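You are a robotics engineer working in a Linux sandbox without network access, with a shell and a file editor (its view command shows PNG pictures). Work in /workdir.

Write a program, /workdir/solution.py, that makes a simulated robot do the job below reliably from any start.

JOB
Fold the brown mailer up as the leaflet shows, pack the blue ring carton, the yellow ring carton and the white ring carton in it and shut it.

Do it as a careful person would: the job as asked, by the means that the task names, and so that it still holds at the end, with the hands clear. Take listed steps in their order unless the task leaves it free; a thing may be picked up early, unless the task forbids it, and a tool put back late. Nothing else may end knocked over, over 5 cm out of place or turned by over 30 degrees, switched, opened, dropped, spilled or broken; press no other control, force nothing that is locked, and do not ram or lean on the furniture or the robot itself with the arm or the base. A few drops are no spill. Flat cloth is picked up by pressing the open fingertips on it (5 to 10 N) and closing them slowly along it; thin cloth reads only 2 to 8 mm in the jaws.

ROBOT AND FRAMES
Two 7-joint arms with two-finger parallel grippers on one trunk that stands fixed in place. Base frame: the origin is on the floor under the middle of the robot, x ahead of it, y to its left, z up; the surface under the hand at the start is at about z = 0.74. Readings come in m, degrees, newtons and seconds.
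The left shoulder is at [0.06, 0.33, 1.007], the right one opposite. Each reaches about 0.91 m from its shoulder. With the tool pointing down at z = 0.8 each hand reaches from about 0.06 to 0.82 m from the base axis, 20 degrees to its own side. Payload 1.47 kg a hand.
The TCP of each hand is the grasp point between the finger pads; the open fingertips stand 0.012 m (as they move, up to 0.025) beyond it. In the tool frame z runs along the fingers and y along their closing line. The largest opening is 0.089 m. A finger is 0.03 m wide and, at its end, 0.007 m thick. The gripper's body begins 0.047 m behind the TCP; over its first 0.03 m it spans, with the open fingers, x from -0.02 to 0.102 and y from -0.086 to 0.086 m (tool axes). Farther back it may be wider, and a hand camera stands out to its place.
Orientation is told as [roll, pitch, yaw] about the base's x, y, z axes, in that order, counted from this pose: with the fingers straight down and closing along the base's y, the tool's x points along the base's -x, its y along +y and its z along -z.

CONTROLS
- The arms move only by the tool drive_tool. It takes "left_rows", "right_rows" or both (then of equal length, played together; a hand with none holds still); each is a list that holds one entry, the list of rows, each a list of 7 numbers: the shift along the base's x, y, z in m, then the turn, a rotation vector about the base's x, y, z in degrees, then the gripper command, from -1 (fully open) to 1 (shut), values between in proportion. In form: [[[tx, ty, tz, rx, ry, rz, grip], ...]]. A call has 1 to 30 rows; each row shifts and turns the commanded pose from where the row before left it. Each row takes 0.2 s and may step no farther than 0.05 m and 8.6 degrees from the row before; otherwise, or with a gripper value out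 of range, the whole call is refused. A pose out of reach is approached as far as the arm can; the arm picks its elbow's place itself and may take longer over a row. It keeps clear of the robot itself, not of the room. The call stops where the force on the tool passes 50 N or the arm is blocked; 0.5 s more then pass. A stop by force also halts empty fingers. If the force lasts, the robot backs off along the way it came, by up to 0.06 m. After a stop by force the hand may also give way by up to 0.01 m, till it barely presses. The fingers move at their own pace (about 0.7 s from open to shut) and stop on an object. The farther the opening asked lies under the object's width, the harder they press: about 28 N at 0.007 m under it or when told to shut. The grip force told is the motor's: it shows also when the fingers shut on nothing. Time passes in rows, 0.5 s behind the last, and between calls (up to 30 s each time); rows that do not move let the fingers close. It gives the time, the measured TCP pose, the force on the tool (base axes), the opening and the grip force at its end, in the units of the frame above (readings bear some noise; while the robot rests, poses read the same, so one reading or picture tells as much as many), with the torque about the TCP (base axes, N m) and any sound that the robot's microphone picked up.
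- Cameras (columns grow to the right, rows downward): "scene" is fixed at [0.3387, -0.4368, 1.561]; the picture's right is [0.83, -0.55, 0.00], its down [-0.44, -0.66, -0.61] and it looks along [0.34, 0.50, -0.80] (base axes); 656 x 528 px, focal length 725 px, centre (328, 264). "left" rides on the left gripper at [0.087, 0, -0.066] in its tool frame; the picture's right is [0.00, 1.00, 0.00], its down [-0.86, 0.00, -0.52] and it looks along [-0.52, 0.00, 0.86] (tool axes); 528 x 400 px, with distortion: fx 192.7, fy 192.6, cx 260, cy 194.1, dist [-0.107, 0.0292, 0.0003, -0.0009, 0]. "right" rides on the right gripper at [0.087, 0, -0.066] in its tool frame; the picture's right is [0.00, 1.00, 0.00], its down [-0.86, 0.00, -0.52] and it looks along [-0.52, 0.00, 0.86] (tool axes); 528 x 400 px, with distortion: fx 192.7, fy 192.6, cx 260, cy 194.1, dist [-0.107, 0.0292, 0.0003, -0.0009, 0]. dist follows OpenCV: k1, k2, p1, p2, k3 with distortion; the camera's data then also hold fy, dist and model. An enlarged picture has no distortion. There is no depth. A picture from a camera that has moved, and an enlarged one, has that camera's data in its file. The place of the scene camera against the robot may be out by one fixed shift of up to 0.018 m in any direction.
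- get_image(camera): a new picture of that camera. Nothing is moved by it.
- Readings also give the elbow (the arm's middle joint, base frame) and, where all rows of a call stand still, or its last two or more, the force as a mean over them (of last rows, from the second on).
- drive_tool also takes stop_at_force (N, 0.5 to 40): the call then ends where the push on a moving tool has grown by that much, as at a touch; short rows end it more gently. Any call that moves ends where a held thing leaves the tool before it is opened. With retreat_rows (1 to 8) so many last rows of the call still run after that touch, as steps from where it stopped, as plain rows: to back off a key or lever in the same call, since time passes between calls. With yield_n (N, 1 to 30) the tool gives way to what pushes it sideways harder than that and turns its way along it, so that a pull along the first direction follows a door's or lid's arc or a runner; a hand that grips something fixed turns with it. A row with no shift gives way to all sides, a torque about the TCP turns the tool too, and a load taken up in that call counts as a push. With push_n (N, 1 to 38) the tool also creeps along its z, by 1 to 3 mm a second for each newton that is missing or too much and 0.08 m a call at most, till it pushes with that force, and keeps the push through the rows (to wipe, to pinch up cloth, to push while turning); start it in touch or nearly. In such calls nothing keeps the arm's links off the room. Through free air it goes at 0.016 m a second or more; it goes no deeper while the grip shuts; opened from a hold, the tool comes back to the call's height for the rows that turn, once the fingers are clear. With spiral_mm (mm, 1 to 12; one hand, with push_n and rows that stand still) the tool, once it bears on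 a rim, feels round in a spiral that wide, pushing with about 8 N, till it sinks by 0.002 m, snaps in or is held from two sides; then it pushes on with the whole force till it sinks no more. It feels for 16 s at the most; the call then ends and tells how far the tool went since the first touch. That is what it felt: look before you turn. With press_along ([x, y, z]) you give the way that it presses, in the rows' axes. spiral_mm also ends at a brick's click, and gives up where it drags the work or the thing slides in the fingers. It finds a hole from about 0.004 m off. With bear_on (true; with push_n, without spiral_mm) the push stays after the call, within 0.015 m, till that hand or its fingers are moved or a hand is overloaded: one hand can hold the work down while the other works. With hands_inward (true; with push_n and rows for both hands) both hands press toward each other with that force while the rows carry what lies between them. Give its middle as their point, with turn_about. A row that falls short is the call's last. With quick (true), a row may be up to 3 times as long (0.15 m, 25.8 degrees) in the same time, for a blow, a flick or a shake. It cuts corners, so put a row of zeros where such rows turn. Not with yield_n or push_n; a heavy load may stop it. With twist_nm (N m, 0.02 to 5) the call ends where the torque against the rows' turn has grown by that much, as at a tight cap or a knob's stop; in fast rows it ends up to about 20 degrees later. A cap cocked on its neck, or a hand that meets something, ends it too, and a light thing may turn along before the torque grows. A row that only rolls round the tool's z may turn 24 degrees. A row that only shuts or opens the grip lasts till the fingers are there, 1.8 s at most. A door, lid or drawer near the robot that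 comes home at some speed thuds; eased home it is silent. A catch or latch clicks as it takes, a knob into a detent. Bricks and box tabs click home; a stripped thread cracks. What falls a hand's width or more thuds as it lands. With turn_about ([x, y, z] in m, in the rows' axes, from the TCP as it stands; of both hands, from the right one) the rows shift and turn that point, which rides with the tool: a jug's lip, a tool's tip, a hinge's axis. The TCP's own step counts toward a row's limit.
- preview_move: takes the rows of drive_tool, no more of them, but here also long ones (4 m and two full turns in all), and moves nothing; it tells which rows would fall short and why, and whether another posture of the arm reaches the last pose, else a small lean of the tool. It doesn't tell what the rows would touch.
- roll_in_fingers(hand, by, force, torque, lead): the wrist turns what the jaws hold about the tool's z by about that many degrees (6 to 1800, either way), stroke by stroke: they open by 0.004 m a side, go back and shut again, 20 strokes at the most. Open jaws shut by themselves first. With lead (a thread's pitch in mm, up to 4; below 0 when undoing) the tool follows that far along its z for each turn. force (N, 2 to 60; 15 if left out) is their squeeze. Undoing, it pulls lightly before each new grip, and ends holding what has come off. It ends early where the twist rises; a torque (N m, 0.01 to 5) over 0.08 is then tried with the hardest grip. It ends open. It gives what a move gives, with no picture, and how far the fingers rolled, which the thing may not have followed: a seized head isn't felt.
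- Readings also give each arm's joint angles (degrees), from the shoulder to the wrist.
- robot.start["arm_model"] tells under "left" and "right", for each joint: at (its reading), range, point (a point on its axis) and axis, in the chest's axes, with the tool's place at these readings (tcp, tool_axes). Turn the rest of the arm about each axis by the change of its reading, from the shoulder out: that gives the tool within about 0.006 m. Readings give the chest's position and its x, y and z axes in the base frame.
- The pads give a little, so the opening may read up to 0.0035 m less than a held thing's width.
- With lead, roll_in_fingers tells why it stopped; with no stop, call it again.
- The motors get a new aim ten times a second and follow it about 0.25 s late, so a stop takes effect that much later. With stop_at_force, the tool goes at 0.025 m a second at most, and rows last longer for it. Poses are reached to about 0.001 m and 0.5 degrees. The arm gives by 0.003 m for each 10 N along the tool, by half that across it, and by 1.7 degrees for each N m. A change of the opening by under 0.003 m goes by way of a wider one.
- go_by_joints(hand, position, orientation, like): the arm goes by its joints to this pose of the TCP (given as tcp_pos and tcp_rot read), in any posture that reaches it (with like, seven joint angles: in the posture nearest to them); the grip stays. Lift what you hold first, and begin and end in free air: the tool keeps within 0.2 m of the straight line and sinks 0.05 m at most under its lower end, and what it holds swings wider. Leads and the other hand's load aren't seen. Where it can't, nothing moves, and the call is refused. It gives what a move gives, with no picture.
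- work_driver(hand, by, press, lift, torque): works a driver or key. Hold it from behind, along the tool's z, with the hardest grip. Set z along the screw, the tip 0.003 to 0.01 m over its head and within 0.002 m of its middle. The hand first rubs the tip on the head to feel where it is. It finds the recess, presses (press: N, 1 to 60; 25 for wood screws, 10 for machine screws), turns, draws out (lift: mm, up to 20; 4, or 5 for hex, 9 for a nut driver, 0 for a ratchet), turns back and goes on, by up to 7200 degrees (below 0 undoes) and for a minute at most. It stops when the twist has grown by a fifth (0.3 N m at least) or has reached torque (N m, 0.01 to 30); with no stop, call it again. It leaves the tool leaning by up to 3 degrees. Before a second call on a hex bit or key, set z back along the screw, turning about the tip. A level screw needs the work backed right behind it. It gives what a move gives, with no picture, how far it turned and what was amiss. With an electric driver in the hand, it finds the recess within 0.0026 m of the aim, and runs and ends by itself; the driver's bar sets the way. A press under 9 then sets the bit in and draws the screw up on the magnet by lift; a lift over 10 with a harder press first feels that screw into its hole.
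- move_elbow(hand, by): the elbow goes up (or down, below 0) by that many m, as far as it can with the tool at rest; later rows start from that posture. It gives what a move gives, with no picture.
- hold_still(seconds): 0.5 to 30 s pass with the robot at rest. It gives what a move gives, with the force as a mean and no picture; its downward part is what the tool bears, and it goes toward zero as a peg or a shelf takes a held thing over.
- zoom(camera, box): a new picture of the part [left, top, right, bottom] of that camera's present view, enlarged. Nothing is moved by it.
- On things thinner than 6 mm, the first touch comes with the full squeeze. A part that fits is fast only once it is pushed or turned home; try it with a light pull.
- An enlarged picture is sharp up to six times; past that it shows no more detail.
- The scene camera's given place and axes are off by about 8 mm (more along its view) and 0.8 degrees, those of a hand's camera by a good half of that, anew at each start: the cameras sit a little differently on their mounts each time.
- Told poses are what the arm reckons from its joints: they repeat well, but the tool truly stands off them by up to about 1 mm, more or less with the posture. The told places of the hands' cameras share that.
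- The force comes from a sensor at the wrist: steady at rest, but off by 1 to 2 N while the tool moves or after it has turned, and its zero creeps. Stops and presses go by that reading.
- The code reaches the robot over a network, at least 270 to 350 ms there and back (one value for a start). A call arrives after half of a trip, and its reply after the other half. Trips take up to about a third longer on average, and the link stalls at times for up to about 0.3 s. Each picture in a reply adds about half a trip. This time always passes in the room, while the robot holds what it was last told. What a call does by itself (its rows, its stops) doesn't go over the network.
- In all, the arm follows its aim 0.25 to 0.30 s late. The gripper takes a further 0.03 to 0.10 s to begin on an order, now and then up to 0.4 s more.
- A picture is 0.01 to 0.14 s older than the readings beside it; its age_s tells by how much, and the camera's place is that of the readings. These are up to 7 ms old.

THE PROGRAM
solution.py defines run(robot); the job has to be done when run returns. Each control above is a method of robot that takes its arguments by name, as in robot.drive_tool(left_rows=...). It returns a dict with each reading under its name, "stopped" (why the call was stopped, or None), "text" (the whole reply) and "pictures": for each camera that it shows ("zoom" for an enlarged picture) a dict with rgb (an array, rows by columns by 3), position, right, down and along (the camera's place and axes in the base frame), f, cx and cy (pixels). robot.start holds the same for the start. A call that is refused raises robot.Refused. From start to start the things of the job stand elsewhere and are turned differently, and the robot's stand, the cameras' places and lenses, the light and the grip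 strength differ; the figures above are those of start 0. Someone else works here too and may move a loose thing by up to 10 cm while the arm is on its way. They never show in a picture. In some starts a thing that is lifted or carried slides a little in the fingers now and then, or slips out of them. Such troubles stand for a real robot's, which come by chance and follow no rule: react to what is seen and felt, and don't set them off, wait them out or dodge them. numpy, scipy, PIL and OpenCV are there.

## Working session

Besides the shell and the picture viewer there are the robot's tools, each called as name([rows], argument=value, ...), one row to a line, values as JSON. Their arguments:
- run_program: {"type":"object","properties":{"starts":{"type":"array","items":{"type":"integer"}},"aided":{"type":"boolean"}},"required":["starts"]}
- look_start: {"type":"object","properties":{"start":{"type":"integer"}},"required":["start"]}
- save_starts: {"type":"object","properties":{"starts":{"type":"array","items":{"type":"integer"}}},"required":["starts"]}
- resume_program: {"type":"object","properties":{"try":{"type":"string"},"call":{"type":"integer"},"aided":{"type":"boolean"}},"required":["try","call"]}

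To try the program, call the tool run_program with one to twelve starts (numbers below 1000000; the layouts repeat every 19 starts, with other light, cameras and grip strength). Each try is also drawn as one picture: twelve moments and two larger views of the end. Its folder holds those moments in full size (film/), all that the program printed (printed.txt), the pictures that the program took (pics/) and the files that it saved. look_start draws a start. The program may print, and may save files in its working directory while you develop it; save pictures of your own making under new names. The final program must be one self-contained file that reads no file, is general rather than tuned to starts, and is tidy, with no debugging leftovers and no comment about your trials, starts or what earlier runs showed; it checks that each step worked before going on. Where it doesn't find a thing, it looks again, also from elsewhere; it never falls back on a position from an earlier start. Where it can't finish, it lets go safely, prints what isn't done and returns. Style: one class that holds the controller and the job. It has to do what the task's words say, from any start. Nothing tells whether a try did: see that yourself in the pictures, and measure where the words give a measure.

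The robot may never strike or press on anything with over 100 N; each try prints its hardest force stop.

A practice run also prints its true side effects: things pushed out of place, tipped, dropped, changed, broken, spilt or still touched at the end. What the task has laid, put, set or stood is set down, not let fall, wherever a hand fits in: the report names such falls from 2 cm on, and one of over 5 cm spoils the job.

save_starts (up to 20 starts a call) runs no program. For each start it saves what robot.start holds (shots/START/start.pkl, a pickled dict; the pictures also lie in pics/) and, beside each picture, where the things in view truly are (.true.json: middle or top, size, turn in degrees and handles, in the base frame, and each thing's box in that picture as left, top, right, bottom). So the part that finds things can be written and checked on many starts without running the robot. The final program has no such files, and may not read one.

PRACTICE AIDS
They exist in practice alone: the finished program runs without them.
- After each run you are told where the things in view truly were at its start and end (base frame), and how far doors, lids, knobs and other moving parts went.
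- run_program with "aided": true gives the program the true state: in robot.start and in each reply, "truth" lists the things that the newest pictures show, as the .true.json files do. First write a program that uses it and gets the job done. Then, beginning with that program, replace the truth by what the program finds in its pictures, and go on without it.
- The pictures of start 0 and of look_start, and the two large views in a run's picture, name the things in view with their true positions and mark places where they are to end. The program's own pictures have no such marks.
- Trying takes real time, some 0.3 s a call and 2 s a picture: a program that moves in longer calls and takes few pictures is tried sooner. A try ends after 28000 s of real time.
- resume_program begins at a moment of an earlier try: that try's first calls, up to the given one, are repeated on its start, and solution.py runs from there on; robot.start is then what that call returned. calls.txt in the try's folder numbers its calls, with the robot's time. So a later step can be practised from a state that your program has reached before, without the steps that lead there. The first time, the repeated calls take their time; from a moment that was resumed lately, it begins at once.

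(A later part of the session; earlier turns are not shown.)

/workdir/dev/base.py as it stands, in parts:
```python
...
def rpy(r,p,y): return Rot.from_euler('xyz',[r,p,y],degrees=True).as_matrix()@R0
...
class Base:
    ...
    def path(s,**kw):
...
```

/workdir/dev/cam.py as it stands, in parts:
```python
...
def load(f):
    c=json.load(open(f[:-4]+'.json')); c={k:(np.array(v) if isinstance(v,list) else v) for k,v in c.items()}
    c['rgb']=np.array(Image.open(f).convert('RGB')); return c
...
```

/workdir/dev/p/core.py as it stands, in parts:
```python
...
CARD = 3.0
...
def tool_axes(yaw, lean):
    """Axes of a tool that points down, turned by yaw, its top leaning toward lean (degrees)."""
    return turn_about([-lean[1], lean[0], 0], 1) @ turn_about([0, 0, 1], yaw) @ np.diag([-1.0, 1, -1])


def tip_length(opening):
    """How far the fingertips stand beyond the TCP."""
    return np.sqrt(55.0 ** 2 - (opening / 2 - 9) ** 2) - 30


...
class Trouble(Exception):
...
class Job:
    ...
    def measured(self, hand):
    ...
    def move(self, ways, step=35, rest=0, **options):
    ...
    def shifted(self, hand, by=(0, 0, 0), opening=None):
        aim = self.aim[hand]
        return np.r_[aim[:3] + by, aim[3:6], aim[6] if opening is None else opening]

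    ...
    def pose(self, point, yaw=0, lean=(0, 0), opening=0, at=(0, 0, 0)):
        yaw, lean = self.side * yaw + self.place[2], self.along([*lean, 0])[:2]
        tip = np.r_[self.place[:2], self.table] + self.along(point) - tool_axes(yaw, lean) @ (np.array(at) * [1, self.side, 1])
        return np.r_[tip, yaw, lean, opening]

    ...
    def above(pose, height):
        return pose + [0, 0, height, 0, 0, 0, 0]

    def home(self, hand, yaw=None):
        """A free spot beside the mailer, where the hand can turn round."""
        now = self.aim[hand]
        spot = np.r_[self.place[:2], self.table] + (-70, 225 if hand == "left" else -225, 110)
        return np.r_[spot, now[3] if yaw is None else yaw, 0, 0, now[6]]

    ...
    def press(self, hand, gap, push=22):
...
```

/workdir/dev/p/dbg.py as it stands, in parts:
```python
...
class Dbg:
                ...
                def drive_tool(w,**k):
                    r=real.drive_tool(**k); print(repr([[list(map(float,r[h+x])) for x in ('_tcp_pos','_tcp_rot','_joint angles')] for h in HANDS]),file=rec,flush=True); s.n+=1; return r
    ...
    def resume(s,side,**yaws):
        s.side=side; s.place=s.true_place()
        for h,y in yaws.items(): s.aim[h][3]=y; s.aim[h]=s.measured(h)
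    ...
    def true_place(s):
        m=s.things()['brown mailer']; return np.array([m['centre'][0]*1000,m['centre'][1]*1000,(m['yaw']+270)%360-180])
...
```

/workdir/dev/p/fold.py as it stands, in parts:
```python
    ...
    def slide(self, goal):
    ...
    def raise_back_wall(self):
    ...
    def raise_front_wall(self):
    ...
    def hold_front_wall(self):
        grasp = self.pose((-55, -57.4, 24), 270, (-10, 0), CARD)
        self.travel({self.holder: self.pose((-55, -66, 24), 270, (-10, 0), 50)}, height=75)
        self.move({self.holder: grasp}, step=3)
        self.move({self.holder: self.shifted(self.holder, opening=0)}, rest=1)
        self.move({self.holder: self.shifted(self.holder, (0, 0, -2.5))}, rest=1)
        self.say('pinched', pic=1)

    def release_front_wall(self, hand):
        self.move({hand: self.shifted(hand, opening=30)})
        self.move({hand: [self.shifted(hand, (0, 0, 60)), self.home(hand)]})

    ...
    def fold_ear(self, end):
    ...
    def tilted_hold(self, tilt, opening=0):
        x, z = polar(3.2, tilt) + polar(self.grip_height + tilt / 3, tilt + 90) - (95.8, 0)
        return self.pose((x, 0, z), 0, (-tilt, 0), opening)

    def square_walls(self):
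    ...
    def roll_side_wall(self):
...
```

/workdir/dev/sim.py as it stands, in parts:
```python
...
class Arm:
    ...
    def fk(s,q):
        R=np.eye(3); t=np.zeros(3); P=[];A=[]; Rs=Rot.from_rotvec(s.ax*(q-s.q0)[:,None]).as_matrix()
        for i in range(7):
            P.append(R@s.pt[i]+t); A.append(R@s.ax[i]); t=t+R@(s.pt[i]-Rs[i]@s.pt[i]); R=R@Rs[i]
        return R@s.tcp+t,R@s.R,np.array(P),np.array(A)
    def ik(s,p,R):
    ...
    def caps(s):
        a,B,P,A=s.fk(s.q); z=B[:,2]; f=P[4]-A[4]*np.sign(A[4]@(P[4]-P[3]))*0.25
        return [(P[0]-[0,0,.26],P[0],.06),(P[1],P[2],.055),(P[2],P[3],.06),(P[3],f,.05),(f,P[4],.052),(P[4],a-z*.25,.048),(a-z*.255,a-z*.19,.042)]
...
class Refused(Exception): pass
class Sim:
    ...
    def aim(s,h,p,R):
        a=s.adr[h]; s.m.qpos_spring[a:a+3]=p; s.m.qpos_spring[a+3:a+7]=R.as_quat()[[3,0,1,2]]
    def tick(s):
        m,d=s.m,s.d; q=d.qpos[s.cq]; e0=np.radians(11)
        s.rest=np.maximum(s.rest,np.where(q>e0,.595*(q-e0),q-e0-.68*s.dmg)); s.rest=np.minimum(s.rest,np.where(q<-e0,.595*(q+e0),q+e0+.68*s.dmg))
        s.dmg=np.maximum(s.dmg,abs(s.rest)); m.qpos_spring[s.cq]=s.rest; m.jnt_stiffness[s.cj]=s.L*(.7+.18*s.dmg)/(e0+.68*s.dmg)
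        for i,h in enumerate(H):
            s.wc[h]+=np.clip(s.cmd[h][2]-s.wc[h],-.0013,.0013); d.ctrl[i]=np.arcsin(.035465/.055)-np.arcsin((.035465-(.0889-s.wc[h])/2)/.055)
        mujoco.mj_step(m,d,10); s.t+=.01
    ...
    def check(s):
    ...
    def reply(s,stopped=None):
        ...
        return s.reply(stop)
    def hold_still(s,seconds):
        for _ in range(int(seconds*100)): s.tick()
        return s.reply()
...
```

```bash
cd /workdir/dev; ls -la . p; cat p/core.py
```

```text
.:
total 84
drwxr-xr-x 3 agent agent  4096 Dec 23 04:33 .
drwxr-xr-x 8 agent agent  4096 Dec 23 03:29 ..
-rw-r--r-- 1 agent agent  2396 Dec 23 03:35 base.py
-rw-r--r-- 1 agent agent   854 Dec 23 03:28 cam.py
-rw-r--r-- 1 agent agent  2704 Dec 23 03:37 exp.py
-rw-r--r-- 1 agent agent  1224 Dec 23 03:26 geo.py
-rw-r--r-- 1 agent agent  1093 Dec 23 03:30 gripview.py
-rwxr-xr-x 1 agent agent   146 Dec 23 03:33 log.sh
-rw-r--r-- 1 agent agent   481 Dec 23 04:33 main.py
-rw-r--r-- 1 agent agent   260 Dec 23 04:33 main2.py
-rwxr-xr-x 1 agent agent   165 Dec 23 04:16 mk.sh
-rw-r--r-- 1 agent agent   690 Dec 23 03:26 mont.py
-rw-r--r-- 1 agent agent   699 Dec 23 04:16 off.py
drwxr-xr-x 2 agent agent  4096 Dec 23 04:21 p
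-rw-r--r-- 1 agent agent 16405 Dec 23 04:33 sim.py
-rw-r--r-- 1 agent agent   597 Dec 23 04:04 top.py
-rw-r--r-- 1 agent agent   508 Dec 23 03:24 tr.py

p:
total 32
drwxr-xr-x 2 agent agent 4096 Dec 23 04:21 .
drwxr-xr-x 3 agent agent 4096 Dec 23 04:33 ..
-rw-r--r-- 1 agent agent 6017 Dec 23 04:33 core.py
-rw-r--r-- 1 agent agent 3516 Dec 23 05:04 dbg.py
-rw-r--r-- 1 agent agent 9048 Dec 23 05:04 fold.py
import cv2
import numpy as np
from scipy.spatial.transform import Rotation

HANDS = ("left", "right")
OPEN = 89.0
CARD = 3.0


def turn_about(axis, degrees):
    return Rotation.from_rotvec(np.radians(degrees) * np.asarray(axis, float)).as_matrix()


def tool_axes(yaw, lean):
    """Axes of a tool that points down, turned by yaw, its top leaning toward lean (degrees)."""
    return turn_about([-lean[1], lean[0], 0], 1) @ turn_about([0, 0, 1], yaw) @ np.diag([-1.0, 1, -1])


def tip_length(opening):
    """How far the fingertips stand beyond the TCP."""
    return np.sqrt(55.0 ** 2 - (opening / 2 - 9) ** 2) - 30


def polar(radius, degrees):
    return radius * np.array([np.cos(np.radians(degrees)), np.sin(np.radians(degrees))])


class Trouble(Exception):
    pass


class Job:
    def __init__(self, robot):
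        self.robot = robot
        self.reading = robot.start
        self.table = 740.0
        self.place = np.zeros(3)
        self.side = 1
        self.aim = {"left": np.array([0, 0, 0, 140.0, 0, 0, OPEN]), "right": np.array([0, 0, 0, -140.0, 0, 0, OPEN])}
        for hand in HANDS:
            self.aim[hand] = self.measured(hand)

    def measured(self, hand):
        axes = Rotation.from_euler("xyz", self.reading[hand + "_tcp_rot"], degrees=True).as_matrix()
        up, last = axes[:, 2], self.aim[hand]
        lean = np.degrees(up[:2] / np.sinc(np.arccos(min(up[2], 1)) / np.pi))
        level = turn_about([lean[1], -lean[0], 0], 1) @ axes
        yaw = last[3] + (np.degrees(np.arctan2(level[1, 0], level[0, 0])) - last[3] + 180) % 360 - 180
        tip = 1000 * np.array(self.reading[hand + "_tcp_pos"]) - up * tip_length(last[6])
        return np.r_[tip, yaw, lean, last[6]]

    def force(self, hand):
        return np.array(self.reading[hand + "_contact_force"])

    def opening(self, hand):
        return 1000 * self.reading[hand + "_gripper_width"]

    @staticmethod
    def row(a, b):
        axes = [tool_axes(p[3], p[4:6]) for p in (a, b)]
        tcp = [p[:3] - r[:, 2] * tip_length(p[6]) for p, r in zip((a, b), axes)]
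        turn = Rotation.from_matrix(axes[1] @ axes[0].T).as_rotvec(degrees=True)
        return np.r_[(tcp[1] - tcp[0]) / 1000, turn, np.clip(1 - 2 * b[6] / OPEN, -1, 1)]

    def move(self, ways, step=35, rest=0, **options):
        ways = {hand: np.atleast_2d(ways.get(hand, self.aim[hand])) for hand in HANDS}
        tracks = {hand: [self.aim[hand]] for hand in HANDS}
        for leg in range(max(map(len, ways.values()))):
            ends = {h: (tracks[h][-1], ways[h][min(leg, len(ways[h]) - 1)]) for h in HANDS}
            count = max(max(np.linalg.norm((b - a)[:3]) / step, np.linalg.norm((b - a)[3:6]) / 7.5) for a, b in ends.values())
            if leg and all(np.allclose(a, b) for a, b in ends.values()):
                continue
            for hand, (a, b) in ends.items():
                tracks[hand] += [np.r_[p[:6], b[6]] for p in np.linspace(a, b, int(max(count - 1e-6, 0)) + 2)[1:]]
        for track in tracks.values():
            track += [track[-1]] * rest
        for first in range(0, len(tracks["left"]) - 1, 30):
            part = {hand: tracks[hand][first:first + 31] for hand in HANDS}
            rows = {h + "_rows": [[self.row(a, b).tolist() for a, b in zip(p, p[1:])]] for h, p in part.items()}
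            self.reading = self.robot.drive_tool(**rows, **options)
            self.aim = {hand: part[hand][-1] for hand in HANDS}
            stopped = self.reading["stopped"] or next((k for k in self.reading if "out of reach" in k), None)
            if stopped:
                self.aim = {hand: np.r_[part[hand][len(part[hand]) // 2][:6], part[hand][-1][6]] for hand in HANDS}
                self.aim = {hand: self.measured(hand) for hand in HANDS}
                if "as was asked" not in stopped:
                    raise Trouble(stopped)
                return True
        return False

    def shifted(self, hand, by=(0, 0, 0), opening=None):
        aim = self.aim[hand]
        return np.r_[aim[:3] + by, aim[3:6], aim[6] if opening is None else opening]

    @property
    def worker(self):
        return HANDS[self.side > 0]

    @property
    def holder(self):
        return HANDS[self.side < 0]

    def along(self, vector):
        return turn_about([0, 0, 1], self.place[2] - 90) @ (np.asarray(vector, float) * [self.side, 1, 1])

    def pose(self, point, yaw=0, lean=(0, 0), opening=0, at=(0, 0, 0)):
        yaw, lean = self.side * yaw + self.place[2], self.along([*lean, 0])[:2]
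        tip = np.r_[self.place[:2], self.table] + self.along(point) - tool_axes(yaw, lean) @ (np.array(at) * [1, self.side, 1])
        return np.r_[tip, yaw, lean, opening]

    @staticmethod
    def above(pose, height):
        return pose + [0, 0, height, 0, 0, 0, 0]

    def home(self, hand, yaw=None):
        """A free spot beside the mailer, where the hand can turn round."""
        now = self.aim[hand]
        spot = np.r_[self.place[:2], self.table] + (-70, 225 if hand == "left" else -225, 110)
        return np.r_[spot, now[3] if yaw is None else yaw, 0, 0, now[6]]

    def travel(self, goals, height=90):
        ways = {}
        for hand, goal in goals.items():
            up, over = (self.above(p, max(0, self.table + height - p[2])) for p in (self.aim[hand], goal))
            turn = [self.home(hand), self.home(hand, goal[3])] if abs(goal[3] - up[3]) > 60 else [up, up]
            ways[hand] = [up, *turn, over, goal]
        self.move(ways)

    def press(self, hand, gap, push=22):
        zero = self.force(hand)
        inward = np.array([60, 330 if hand == "left" else -330]) - self.aim[hand][:2]
        inward = inward / np.linalg.norm(inward)
        self.move({hand: [self.shifted(hand, (0, 0, -gap)), self.shifted(hand, (*(0.15 * push * inward), -gap - push / 2.3))]}, step=4, rest=2)
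        error = self.force(hand) - zero - [0, 0, push]
        if np.abs(error).max() > 2.5:
            self.move({hand: self.shifted(hand, np.clip(error / 2.5, -4, 4))}, step=3, rest=2)
```

```bash
cd /workdir/dev; cat p/fold.py; cat p/dbg.py; cat mk.sh main.py log.sh off.py
```

```text
    def pockets(self, slack, height, sense=1):
        return {"right": self.pose((152.7 + slack, sense * (74.5 + slack), height)), "left": self.pose((-152.7 - slack, -sense * (74.5 + slack), height))}

    def slide(self, goal):
        self.side = 1
        self.travel(self.pockets(7, 12), height=60)
        self.move(self.pockets(7, -1.5), step=4)
        self.say('down')
        self.move(self.pockets(0.7, -1.5), step=3)
        self.say('caged')
        ways = []
        for self.place in np.linspace(self.place, goal, 12):
            ways.append(self.pockets(0.7, -1.5))
        self.move({hand: [w[hand] for w in ways] for hand in HANDS}, step=10)
        self.say('slid')
        self.move(self.pockets(7, -1.5), step=4)
        self.move(self.pockets(7, 40))

    def raise_back_wall(self):
        self.side = 1
        self.travel({"left": self.pose((-25, -104, 12), 0, (-10, 0), at=(-14, 0, 0)), "right": self.pose((150, 180, 19), -90, (62, 0))}, height=60)
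        self.move({"left": self.shifted("left", (0, 0, -24))}, step=3, rest=2)
        self.say('seesaw', pic=2)
        self.move({"right": self.pose((100, 180, 19), -90, (62, 0))}, step=15)
        self.move({"left": self.shifted("left", (0, 0, 24))}, step=4)
        self.say('let')
        self.travel({"left": self.pose((-15, -35, 23), 0, (0, -30), OPEN, at=(14, 0, 0))}, height=45)
        self.press("left", 20)
        self.say('held', pic=1)
        for a0, a1 in ((20, 50), (55, 85), (90, 120)):
            self.move({"right": [self.behind_lid(a) for a in range(a0, a1 + 1, 5)]}, step=11)
            self.say(f'sweep{a1}', pic=a1>60)
        self.move({"right": [self.on_back_wall(120, x, r) for x, r in ((85, 95), (75, 62), (75, 45))]}, step=10)
        self.say('onwall', pic=2)
        for a in (130, 140, 150, 155, 160, 165, 170):
            self.move({"right": self.on_back_wall(a)}, step=3)
            self.say(f'push{a}', pic=(a == 160) * 2)
            if np.linalg.norm(self.force("right")) > 28: break
        self.move({"right": [self.on_back_wall(a) for a in (150, 135, 120)] + [self.pose(p, -180, (45, 0)) for p in ((80, 70, 45), (100, 140, 45), (190, 140, 60))]}, step=12)
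        self.say('back', pic=2)

    def behind_lid(self, angle):
        y, z = polar(125, angle) + polar(np.interp(angle, (15, 90), (26, 15)), angle - 90) + (57.4, 1.5)
        return self.pose((100, y, z), np.interp(angle, (60, 120), (-90, -180)), (np.interp(angle, (60, 120), (62, 50)), 0))

    def on_back_wall(self, angle, x=75, radius=45):
        y, z = polar(radius, angle) + polar(5.5, angle - 90) + (57.4, 1.5)
        return self.pose((x, y, z), -180, (40, 0), at=(-12, 5, -4))

    def on_front_wall(self, angle, radius=45):
        y, z = polar(radius, angle) + polar(1.5, angle - 90) + (57.4, 1.5)
        return self.pose((75, -y, z), -270, (10, -10), at=(14, -6.5, 0))

    def raise_front_wall(self):
        self.move({"left": self.shifted("left", (0, 0, 15))}, step=5)
        self.travel({"left": self.pose((-50, 2, 9), 0, (0, -6), OPEN, at=(14, 0, 0))}, height=15)
        self.press("left", 6)
        self.say('hold')
        self.move({"right": [self.pose((210, 100, 80), -180, (10, 0)), self.pose((210, -100, 80), -180, (10, 0)), self.pose((170, -135, 80), -180, (0, 0)), self.pose((120, -135, 40), -270, (0, -20))]})
        self.move({"right": [self.pose((60, y, z), -270, (10, -20)) for y, z in ((-140, 0), (-135, -31))]})
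        self.say('below', pic=1)
        for a0, a1 in ((0, 40), (50, 80), (90, 100)):
            way = []
            for a in range(a0, a1 + 1, 10):
                y, z = polar(51, a) + polar(1.5, a - 90) + (57.4, 1.5)
                way.append(self.pose((65, -y, z), -270, (10, np.interp(a, (40, 100), (-20, -10))), at=(0, -13.5, -np.interp(a, (0, 100), (28, 18)))))
            self.move({"right": way}, step=5)
            self.say(f'up{a1}', pic=a1<90)
        for a in (120, 140, 146):
            self.move({"right": self.on_front_wall(a)}, step=3)
            self.say(f'push{a}', pic=(a == 160) * 2)
            if np.linalg.norm(self.force("right")) > 28: break
        self.move({"right": [self.on_front_wall(a) for a in (135, 120, 100, 80, 60)]}, step=12)
        self.let_go("left")
        self.move({hand: self.home(hand) for hand in HANDS})
        self.say('back', pic=2)

    def hold_front_wall(self):
        grasp = self.pose((-55, -57.4, 24), 270, (-10, 0), CARD)
        self.travel({self.holder: self.pose((-55, -66, 24), 270, (-10, 0), 50)}, height=75)
        self.move({self.holder: grasp}, step=3)
        self.move({self.holder: self.shifted(self.holder, opening=0)}, rest=1)
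        self.move({self.holder: self.shifted(self.holder, (0, 0, -2.5))}, rest=1)
        self.say('pinched', pic=1)

    def release_front_wall(self, hand):
        self.move({hand: self.shifted(hand, opening=30)})
        self.move({hand: [self.shifted(hand, (0, 0, 60)), self.home(hand)]})

    def let_go(self, hand):
        self.move({hand: self.shifted(hand, (0, 0, 16))}, step=5)
        self.move({hand: self.shifted(hand, (0, 0, 75))})

    def on_ear(self, end, angle, radius=36):
        x, y = polar(radius, angle) + polar(1.5, angle - 90)
        lean = (np.interp(angle, (30, 120), (28, 5)), np.interp(angle, (60, 135), (0, -20))) if end > 0 else (5, 0)
        return self.pose((92.6 + x, end * (59 - y + 6.5 * np.cos(np.radians(angle))), 27), -270, lean, at=(-15, 0, -2))

    def fold_ear(self, end):
        start = self.on_ear(end, 0, 33) + np.r_[self.along((0, end * 38, 0)), 0, 0, 0, 0]
        outside = start + np.r_[self.along((20, 0, 50)), 0, 0, 0, 0]
        self.travel({self.worker: outside}, height=65)
        self.move({self.worker: start}, step=20)
        self.say('ear0', pic=end > 0)
        self.move({self.worker: [self.on_ear(end, a) for a in np.linspace(0, 160 if end > 0 else 150, 12)]}, step=10)
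        self.say('ear', pic=1)
        self.move({self.worker: [self.on_ear(end, a) for a in (140, 110, 80, 50)] + [self.above(self.on_ear(end, 30, 75), 50)]}, step=20)
        self.say('ear done', pic=2*(end>0))

    def on_side_wall(self, x, z, lean=0, opening=60):
        """The inner finger's back edge at this point."""
        return self.pose((x, -3, z), 0, (lean, 0), opening, at=(0, opening / 2 + 6.5, 0))

    def tilted_hold(self, tilt, opening=0):
        x, z = polar(3.2, tilt) + polar(self.grip_height + tilt / 3, tilt + 90) - (95.8, 0)
        return self.pose((x, 0, z), 0, (-tilt, 0), opening)

    def square_walls(self):
        self.travel({self.worker: self.pose((98, 14, 64), -270, opening=16)}, height=75)
        self.move({self.worker: [self.pose((98, y, z), -270, opening=16) for y, z in ((11, 58), (5, 52), (0, 46))]}, step=3, rest=1)
        self.say('squared', pic=1)
        self.release_front_wall(self.holder)
        self.grip_height = 17
        self.travel({self.holder: self.pose((-98, 0, 19), 0, opening=50)}, height=75)
        self.move({self.holder: self.pose((-92.6, 0, 19), 0, opening=CARD)}, step=2)
        self.move({self.holder: self.shifted(self.holder, opening=0)}, rest=1)
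        self.move({self.holder: self.tilted_hold(0)}, rest=1)
        self.say('ears pinched', pic=1)
        self.move({self.worker: self.shifted(self.worker, (0, 0, 40))})
        self.say('off')

    def roll_side_wall(self):
        hand = self.worker
        self.travel({hand: self.on_side_wall(228, 5)}, height=70)
        self.move({self.holder: [self.tilted_hold(t) for t in (2, 4, 6, 7)]}, rest=1)
        self.say('tilted', pic=1)
        self.move({hand: self.on_side_wall(212, 8)}, step=5)
        self.say('preload')
        arc = lambda a: self.on_side_wall(*(polar(110, a) + (95.8 + 8.5, -np.interp(a, (20, 90), (26, 20)))), np.interp(a, (20, 45), (0, 10)))
        self.move({hand: [arc(a) for a in range(20, 51, 5)], self.holder: [self.tilted_hold(t) for t in range(6, -1, -1)]}, step=12)
        self.say('half', pic=1)
        self.move({hand: [arc(a) for a in range(55, 91, 5)]}, step=12)
        self.say('upright', pic=1)
        way = [self.on_side_wall(*(polar(np.interp(a, (0, 90), (36, 46)), 90 + a) + polar(np.interp(a, (0, 90), (1.5, 5)), a) + (95.8, 56.5)), 10) for a in range(10, 91, 10)]
        self.move({hand: way}, step=8)
        self.say('over', pic=2)
        for angles in ((100, 110), (120, 130), (140, 150), (158, 166), (173, 180)):
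            way = []
            for a in angles:
                x, z = polar(33, 90 + a) + polar(1.5, a) + (89, 56.5)
                lean = np.interp(a, (110, 160), (10, 0))
                opening = (np.interp(a, (100, 120), (108, 97.3)) - x) / np.cos(np.radians(lean))
                way.append(self.pose((x, -3, z), 0, (lean, 0), opening, at=(0, opening / 2, 0)))
            self.move({hand: way}, step=2.5)
            self.say(f'roll{a}', pic=a in (110, 150))
        self.move({hand: self.shifted(hand, opening=0)}, rest=2)
        self.say('squeezed', pic=2)
        self.move({hand: self.shifted(hand, opening=30)}, rest=2)
        self.say('opened', pic=2)

SH={'front wall':'F','back wall':'B','lid':'lid','tuck flap':'tuck'}
for sd in ('left','right'):
    for a,b_ in (('front ear','fe'),('back ear','be'),('outer wall','o'),('wall top','t'),('inner wall','i'),('lid wing','w')): SH[sd+' '+a]=sd[0].upper()+b_
class Dbg:
    def begin(s,keep=False):
        s.log=open('log.txt','w'); s.known={}; s.fake=type(s.robot).__name__=='Sim'; s.shown={}; s.sc=(s.robot.start.get('pictures') or {}).get('scene')
        for h in HANDS:
            s.aim[h][6]=0 if s.opening(h)<1 or s.reading.get(h+'_grasp_force',0)>10 else round(s.opening(h)); s.aim[h]=s.measured(h)
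        if not s.fake:
            real=s.robot; rec=open('rec.txt','w')
            class W:
                def __getattr__(w,n): return getattr(real,n)
                def drive_tool(w,**k):
                    r=real.drive_tool(**k); print(repr([[list(map(float,r[h+x])) for x in ('_tcp_pos','_tcp_rot','_joint angles')] for h in HANDS]),file=rec,flush=True); s.n+=1; return r
            s.robot=W()
        s.n=0
    def resume(s,side,**yaws):
        s.side=side; s.place=s.true_place()
        for h,y in yaws.items(): s.aim[h][3]=y; s.aim[h]=s.measured(h)
    def things(s):
        t=s.reading.get('truth') or []
        if isinstance(t,dict): t=t['things']
        return {x['name']:x for x in t}
    def true_place(s):
        m=s.things()['brown mailer']; return np.array([m['centre'][0]*1000,m['centre'][1]*1000,(m['yaw']+270)%360-180])
    def say(s,tag,hs=None,pic=False,**view):
        if pic==2 and not s.fake: s.shot()
        T=s.things(); f=lambda v,d=0:'('+' '.join(f'{x:.{d}f}' for x in v)+')'; M=turn_about([0,0,1],s.place[2]-90); o=np.r_[s.place[:2],s.table]
        t=f"{tag} t{s.reading['time_s']:.0f} "
        for h in hs or HANDS:
            t+=h[0].upper()+f((s.measured(h)[:3]-o)@M)+'f'+f(s.force(h)@M)+(f"w{s.opening(h):.1f} " if 1<s.opening(h)<88 else ' ')
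        m=T.get('brown mailer')
        if m: t+='M'+f((np.array(m['centre'])*1000-o)@M,1)+f"{(s.true_place()[2]-s.place[2]+180)%360-180:.1f}/{m['tilt']:.0f} "
        for k,v in SH.items():
            if 'brown mailer '+k in T:
                a=T['brown mailer '+k]['now']
                if abs(a-s.shown.get(v,0))>0.9: t+=f'{v}={a:.0f} '; s.shown[v]=a
        for l in s.reading.get('text','').split('\n'):
            if 'sound' in l or 'click' in l or 'thud' in l: t+=' ['+l[:80]+']'
        if s.fake:
            if s.robot.notes: t+=' !'+' '.join(f'{k}={v:.0f}' for k,v in s.robot.notes.items()); s.robot.notes={}
            if pic: s.robot.snap(tag,**view)
        print(t,file=s.log,flush=True)
    def shot(s,P=(0,0,60),w=0.24):
        if s.sc is None: s.sc=s.robot.get_image(camera='scene')['pictures']['scene']
        c=s.sc; d=(np.r_[s.place[:2],s.table]+s.along(P))/1000-c['position']; z=d@c['along']
        w=min(320,w*c['f']/z); u=np.clip([c['cx']+c['f']*(d@c['right'])/z,c['cy']+c['f']*(d@c['down'])/z],[w,w*0.8],[656-w,528-w*0.8])
        r=s.robot.zoom(camera='scene',box=[int(u[0]-w),int(u[1]-w*0.8),int(u[0]+w),int(u[1]+w*0.8)])
        if r.get('truth'): s.reading['truth']=list(s.reading.get('truth') or [])+list(r['truth'])
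def run(robot):
    import traceback
    if 'left_tcp_pos' not in robot.start: robot.start=robot.hold_still(seconds=0.5)
    s=Dev(robot); s.begin()
    try: s.main()
    except Exception as e:
        print('EXC',[(f.name,f.lineno) for f in traceback.extract_tb(e.__traceback__)[1:]],repr(e)[:300],file=s.log); s.say('end',pic=2)
    s.log.flush()
    return s
#!/bin/bash
# usage: mk.sh file...  (parts in dev/p) ; stdin = last part
cd /workdir; (for f in "$@"; do cat dev/p/$f.py; done; cat dev/p/dbg.py; cat) > solution.py
class Dev(Job,Dbg):
    def main(s):
        say=s.say; s.say=lambda *a,**k:None
        s.place=s.true_place(); s.slide([455,20,0]); s.place=s.true_place(); s.raise_back_wall(); s.place=s.true_place(); s.raise_front_wall()
        s.say=say; s.say('walls')
        s.place=s.true_place(); s.hold_front_wall(); s.fold_ear(1); s.fold_ear(-1)
        s.side=-1; s.hold_front_wall(); s.release_front_wall('left'); s.fold_ear(1); s.fold_ear(-1); s.lift_side_wall(); s.roll_side_wall()
#!/bin/bash
cd /workdir; date +%T; d=$(ls -d runs/* | tail -1); echo $d; cat $d/log.txt | grep -v -E '^(left|right)_|^chest|^time_s|joints allow'
"""run solution.py in the stand-in: off.py [edge|start=N] [load=name] [save=name]"""
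import sys,os; sys.path.insert(0,'/workdir/dev')
from sim import *
A=dict(a.split('=') for a in sys.argv[1:]); os.chdir('/tmp')
if 'load' in A:
    r=pickle.load(open('/tmp/'+A['load']+'.pk','rb')); r.frames=[]; r.start.update(r.reply())
elif 'start' in A: r=Sim(int(A['start']))
else: e=float(A.get('edge',.39)); r=Sim(16,pose=(e+.065,0,-90),edge=e,cartons=False)
G={}; exec(compile(open('/workdir/solution.py').read(),'/workdir/solution.py','exec'),G); s=G['run'](r)
print(open('log.txt').read(),end='')
if r.frames: r.film(int(A.get('cols',4)))
if 'save' in A: pickle.dump(r,open('/tmp/'+A['save']+'.pk','wb'))
```

```bash
cd /workdir; ls runs | tail -5; ls runs/021_start16; cat runs/021_start16/log.txt; cat runs/021_start16/rec.txt; cat runs/021_start16/printed.txt; tail -12 runs/021_start16/calls.txt; tail -20 solution.py; python3 -c "
import pickle,pprint
st=pickle.load(open('shots/16/start.pkl','rb')); pprint.pprint(st['arm_model']['right'],width=200); print([k for k in st])"
```

```text
017_start16
018_start16
019_start16
020_start16
021_start16
calls.txt
film
film.png
log.txt
pics
printed.txt
rec.txt
solution.py
squared t188 L(-98 0 47)f(-2 1 2)w15.2 R(55 -58 24)f(1 -2 4)w2.9 M(0.0 0.0 1.0)0.0/0 F=90 Lfe=81 Lbe=76 Rfe=82 Rbe=75 
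EXC [('main', 358), ('square_walls', 261), ('travel', 127), ('move', 87)] Trouble('stopped in row 13 (right hand): the arm was blocked (forearm on something outside); the commanded pose is now the measured one')
end t196 L(-98 1 47)f(-2 2 2)w15.2 R(227 -74 108)f(1 -3 0)w29.9 M(1.0 -0.0 1.0)0.0/0 F=82 B=81 lid=-13 
[[[0.3823, 0.251, 0.8702], [-0.2, -0.3, -176.5], [46.0, -21.3, -32.6, 152.2, -15.5, 47.4, 29.4]], [[0.395, -0.034, 0.7883], [-0.2, -9.7, 91.2], [-106.9, -13.7, 147.9, 137.6, 32.2, 27.9, 102.7]]]
[[[0.4648, 0.1244, 0.8285], [-0.1, -0.3, -88.5], [37.2, 9.3, -10.4, 130.9, 3.1, 40.0, 115.9]], [[0.3949, -0.0342, 0.7883], [-0.2, -9.7, 91.2], [-106.9, -13.6, 147.9, 137.6, 32.2, 27.9, 102.7]]]
[[[0.4506, 0.1244, 0.8115], [-0.1, -0.3, -88.6], [37.7, 9.5, -9.9, 134.2, 3.3, 36.4, 116.6]], [[0.3949, -0.0342, 0.7883], [-0.2, -9.8, 91.1], [-106.9, -13.6, 147.8, 137.6, 32.3, 27.8, 102.7]]]
[[[0.4514, 0.1247, 0.8115], [0.0, -0.4, -88.5], [37.6, 9.5, -10.0, 134.2, 3.4, 36.4, 116.6]], [[0.3947, -0.0347, 0.7865], [-0.3, -9.8, 90.9], [-106.8, -13.8, 147.9, 137.9, 32.8, 27.4, 102.4]]]
[[[0.4512, 0.1247, 0.8113], [0.0, -0.4, -88.5], [37.6, 9.5, -10.0, 134.2, 3.3, 36.3, 116.6]], [[0.3813, -0.1996, 0.8749], [0.0, -0.3, 91.0], [-116.6, 21.1, 138.4, 149.3, -18.3, 48.1, 125.3]]]
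[[[0.451, 0.1242, 0.8115], [-0.1, -0.3, -88.5], [37.7, 9.5, -9.9, 134.1, 3.3, 36.5, 116.6]], [[0.3822, -0.2023, 0.8725], [0.9, -0.1, 168.7], [-107.1, 23.7, 129.3, 148.6, -24.7, 50.3, 52.6]]]
68 160.3 s drive_tool
69 163.0 s drive_tool
70 169.9 s drive_tool
71 173.7 s drive_tool
72 180.6 s drive_tool
73 185.1 s drive_tool
74 187.9 s drive_tool
75 189.6 s drive_tool
76 191.9 s drive_tool
77 196.1 s drive_tool
78 196.4 s get_image
79 196.9 s zoom
            if pic: s.robot.snap(tag,**view)
        print(t,file=s.log,flush=True)
    def shot(s,P=(0,0,60),w=0.24):
        if s.sc is None: s.sc=s.robot.get_image(camera='scene')['pictures']['scene']
        c=s.sc; d=(np.r_[s.place[:2],s.table]+s.along(P))/1000-c['position']; z=d@c['along']
        w=min(320,w*c['f']/z); u=np.clip([c['cx']+c['f']*(d@c['right'])/z,c['cy']+c['f']*(d@c['down'])/z],[w,w*0.8],[656-w,528-w*0.8])
        r=s.robot.zoom(camera='scene',box=[int(u[0]-w),int(u[1]-w*0.8),int(u[0]+w),int(u[1]+w*0.8)])
        if r.get('truth'): s.reading['truth']=list(s.reading.get('truth') or [])+list(r['truth'])
def run(robot):
    import traceback
    if 'left_tcp_pos' not in robot.start: robot.start=robot.hold_still(seconds=0.5)
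    s=Dev(robot); s.begin()
    try: s.main()
    except Exception as e:
        print('EXC',[(f.name,f.lineno) for f in traceback.extract_tb(e.__traceback__)[1:]],repr(e)[:300],file=s.log); s.say('end',pic=2)
    s.log.flush()
    return s
class Dev(Job,Dbg):
    def main(s):
        s.resume(-1,right=-270); s.aim['right'][2]-=2.5; s.square_walls(); s.roll_side_wall()
{'at': [46.79, -9.22, -17.51, 111.44, -2.83, 77.37, -149.9],
 'axis': [[0.0, 0.0, 1.0], [-0.7289, 0.6846, 0.0], [-0.1097, -0.1168, 0.9871], [-0.4917, 0.8694, 0.0482], [0.8441, 0.4896, -0.2186], [-0.5017, 0.8651, 0.0001], [0.0001, 0.0001, -1.0]],
 'point': [[0.06, -0.33, 0.0], [0.06, -0.33, 0.0], [0.0279, -0.3642, 0.2892], [0.0732, -0.339, 0.2972], [0.3789, -0.1662, 0.2979], [0.3789, -0.1662, 0.2979], [0.4446, -0.128, 0.2009]],
 'range': [[-175.0, 175.0], [-116.0, 118.0], [-175.0, 175.0], [-3.0, 181.0], [-175.0, 175.0], [-95.0, 178.0], [-175.0, 175.0]],
 'slides': [False, False, False, False, False, False, False],
 'tcp': [0.4446, -0.128, 0.0511],
 'tool_axes': [[-1.0, -0.0001, -0.0001], [-0.0001, 1.0, 0.0001], [0.0001, 0.0001, -1.0]]}
['stopped', 'text', 'time_s', 'left_tcp_pos', 'left_tcp_rot', 'left_contact_force', 'left_moment', 'left_gripper_width', 'left_grasp_force', 'left_joint angles', 'left_elbow', 'right_tcp_pos', 'right_tcp_rot', 'right_contact_force', 'right_moment', 'right_gripper_width', 'right_grasp_force', 'right_joint angles', 'right_elbow', 'chest position', 'chest axes', 'pictures', 'arm_model']
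```

```bash
cd /workdir/dev; python3 - <<'E'
import re
s=open('sim.py').read()
s=s.replace("    def hold_still(s,seconds):","""    def go_by_joints(s,hand,position,orientation,like):
        a=s.arm[hand]; q0=a.q.copy(); a.q=np.clip(np.radians(like),*a.lim.T); R=rpy(*orientation)
        if min(a.ik(np.array(position),R) for _ in range(3))>.001: a.q=q0; raise Refused('no posture')
        q1=a.q.copy(); n=int(np.degrees(abs(q1-q0).max())*1.2)+20
        for i,q in enumerate(np.linspace(q0,q1,n)):
            p,B,_,_=a.fk(q); c=s.cmd[hand]; c[0],c[1]=(p,Rot.from_matrix(B)) if i<n-1 else (np.array(position),Rot.from_matrix(R)); s.aim(hand,c[0],c[1]); s.tick()
            if i%20==0: a.q=q; s.check()
        a.q=q1
        for _ in range(35): s.tick()
        s.t+=.55; return s.reply()
    def hold_still(s,seconds):""")
open('sim.py','w').write(s)
s=open('p/core.py').read()
a=s.index('    def home('); b=s.index('    def press(')
s=s[:a]+'''    def home(self, hand):
        """A free spot beside the mailer, where the hand can turn round."""
        spot = np.r_[self.place[:2], self.table] + (-30, 200 if hand == "left" else -200, 140)
        return np.r_[spot, self.aim[hand][3], 0, 0, self.aim[hand][6]]

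    def swing(self, hand, goal):
        """Go to a pose by the joints, into the posture with the elbow up."""
        axes = tool_axes(goal[3], goal[4:6])
        tcp = goal[:3] - axes[:, 2] * tip_length(self.aim[hand][6])
        mirror = 1 if hand == "right" else -1
        bearing = np.degrees(np.arctan2(mirror * tcp[1] + 330, tcp[0] - 60))
        self.reading = self.robot.go_by_joints(
            hand=hand, position=(tcp / 1000).tolist(),
            orientation=Rotation.from_matrix(axes @ np.diag([-1.0, 1, -1])).as_euler("xyz", degrees=True).tolist(),
            like=[bearing, 0, 0, 130, 0, 50, float(np.clip(bearing - 180 - mirror * goal[3], -170, 170))])
        self.aim[hand] = np.r_[goal[:6], self.aim[hand][6]]
        if self.reading["stopped"]:
            self.aim[hand] = self.measured(hand)
            raise Trouble(self.reading["stopped"])

    def travel(self, goals, height=90):
        raised = lambda pose: self.above(pose, max(0, self.table + height - pose[2]))
        turning = [hand for hand, goal in goals.items() if abs(goal[3] - self.aim[hand][3]) > 60]
        if turning:
            self.move({hand: [raised(self.aim[hand]), self.home(hand)] for hand in turning})
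        for hand in turning:
            self.swing(hand, np.r_[self.aim[hand][:3], goals[hand][3], 0, 0])
        self.move({hand: [raised(self.aim[hand]), raised(goal), goal] for hand, goal in goals.items()})

'''+s[b:]
open('p/core.py','w').write(s)
s=open('p/fold.py').read()
a=s.index('    def square_walls('); b=s.index('    def roll_side_wall(')
s=s[:a]+'''    def pinch_ears(self):
        hand = self.holder
        self.travel({hand: self.pose((-100, 3, 25), 0, opening=50)}, height=75)
        self.move({hand: self.pose((-92.6, 3, 25), 0, opening=CARD)}, step=2)
        self.move({hand: self.shifted(hand, opening=0)}, rest=1)
        self.say('ears pinched', pic=1)
        self.move({hand: self.pose((-92.6, 2, 15), 0)}, step=3, rest=1)
        self.say('ears half')
        self.move({hand: self.pose((-92.6, 0, 2), 0)}, step=3, rest=1)
        self.say('ears down', pic=1)
        self.grip_height = self.measured(hand)[2] - self.table - 2
        self.move({hand: self.tilted_hold(0)}, rest=1)
        self.say('ears held')

'''+s[b:]
open('p/fold.py','w').write(s)
s=open('p/dbg.py').read()
s=s.replace("""                def drive_tool(w,**k):
                    r=real.drive_tool(**k); print(""","""                def drive_tool(w,**k): return w.rec(real.drive_tool(**k))
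                def go_by_joints(w,**k): return w.rec(real.go_by_joints(**k))
                def rec(w,r):
                    print(""")
open('p/dbg.py','w').write(s)
E
cat > wide.py <<'E'
"""how far right the arm's links stood at the end of each call of a run"""
import sys,glob; sys.path.insert(0,'/workdir/dev')
from sim import *
d=sys.argv[1] if len(sys.argv)>1 else sorted(glob.glob('/workdir/runs/*'))[-1]
st=pickle.load(open('/workdir/shots/16/start.pkl','rb')); a=Arm(st['arm_model']['right']); last=None
for i,l in enumerate(open(d+'/rec.txt')):
    p,r,q=eval(l)[1]; a.q=np.radians(q); w=min(min(x[1],y[1])-rr for x,y,rr in a.caps())
    if last is None or abs(np.array(q)-last).max()>25: print(i,np.round(p,2),np.round(r),np.round(q),f'{w:.3f}'); last=q
E
./mk.sh core fold <<'E'
class Dev(Job,Dbg):
    def main(s):
        say=s.say; s.say=lambda *a,**k:None
        s.place=s.true_place(); s.slide([455,70,0]); s.place=s.true_place(); s.raise_back_wall(); s.place=s.true_place(); s.raise_front_wall()
        say('walls')
        s.place=s.true_place(); s.side=-1; s.hold_front_wall(); s.fold_ear(1); s.fold_ear(-1); s.say=say; say('ears')
        s.release_front_wall('right'); s.side=1; s.pinch_ears()
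E
time python3 off.py save=ears
```

```text
walls t97 L(-200 -31 140)f(-0 -0 0) R(200 -29 140)f(0 0 0) M(0.2 2.0 1.5)0.9/0 F=77 B=78 lid=-17  !leftbox/tuck=0 leftbox/lid=2 Rbe/rightpouter=1 rightbox/Rw=2 Rw/rightbody=1
ears t130 L(-173 -28 74)f(-0 0 0) R(55 -57 22)f(0 -0 0)w2.9 M(1.2 -0.0 2.3)0.1/1 F=89 Lfe=84 Lbe=81 
ears pinched t145 L(-93 3 25)f(-0 -0 1)w2.9 R(200 -32 140)f(0 -0 -0)w30.0 M(-0.0 3.2 1.5)-0.0/0 F=77 Lfe=90 Lbe=90 
ears half t147 L(-93 2 17)f(-0 -0 5)w2.9 R(200 -32 140)f(-0 0 -0)w30.0 M(-0.0 3.0 1.6)0.1/0 F=79 B=82 
ears down t149 L(-93 1 4)f(-0 1 5)w2.9 R(200 -32 140)f(0 -0 -0)w30.0 M(0.0 2.5 1.6)0.1/0 F=81 
ears held t150 L(-93 1 4)f(-0 1 4)w2.9 R(200 -32 140)f(-0 -0 -0)w30.0 M(0.0 2.5 1.6)0.1/0 
real	0m17.740s
user	0m17.688s
sys	0m0.132s
```

```bash
cd /workdir/dev; ./mk.sh core fold <<'E'
class Dev(Job,Dbg):
    def main(s):
        s.resume(1,right=-270); s.move({'right':s.shifted('right',opening=30)}); s.move({'right':[s.shifted('right',(0,0,60)),s.shifted('right',(0,-70,120))]})
        s.say('up'); s.swing('right',np.r_[s.home('right')[:3],0,0,0]); s.say('swung')
        s.pinch_ears(); s.roll_side_wall()
E
```

```text
(no output)
```

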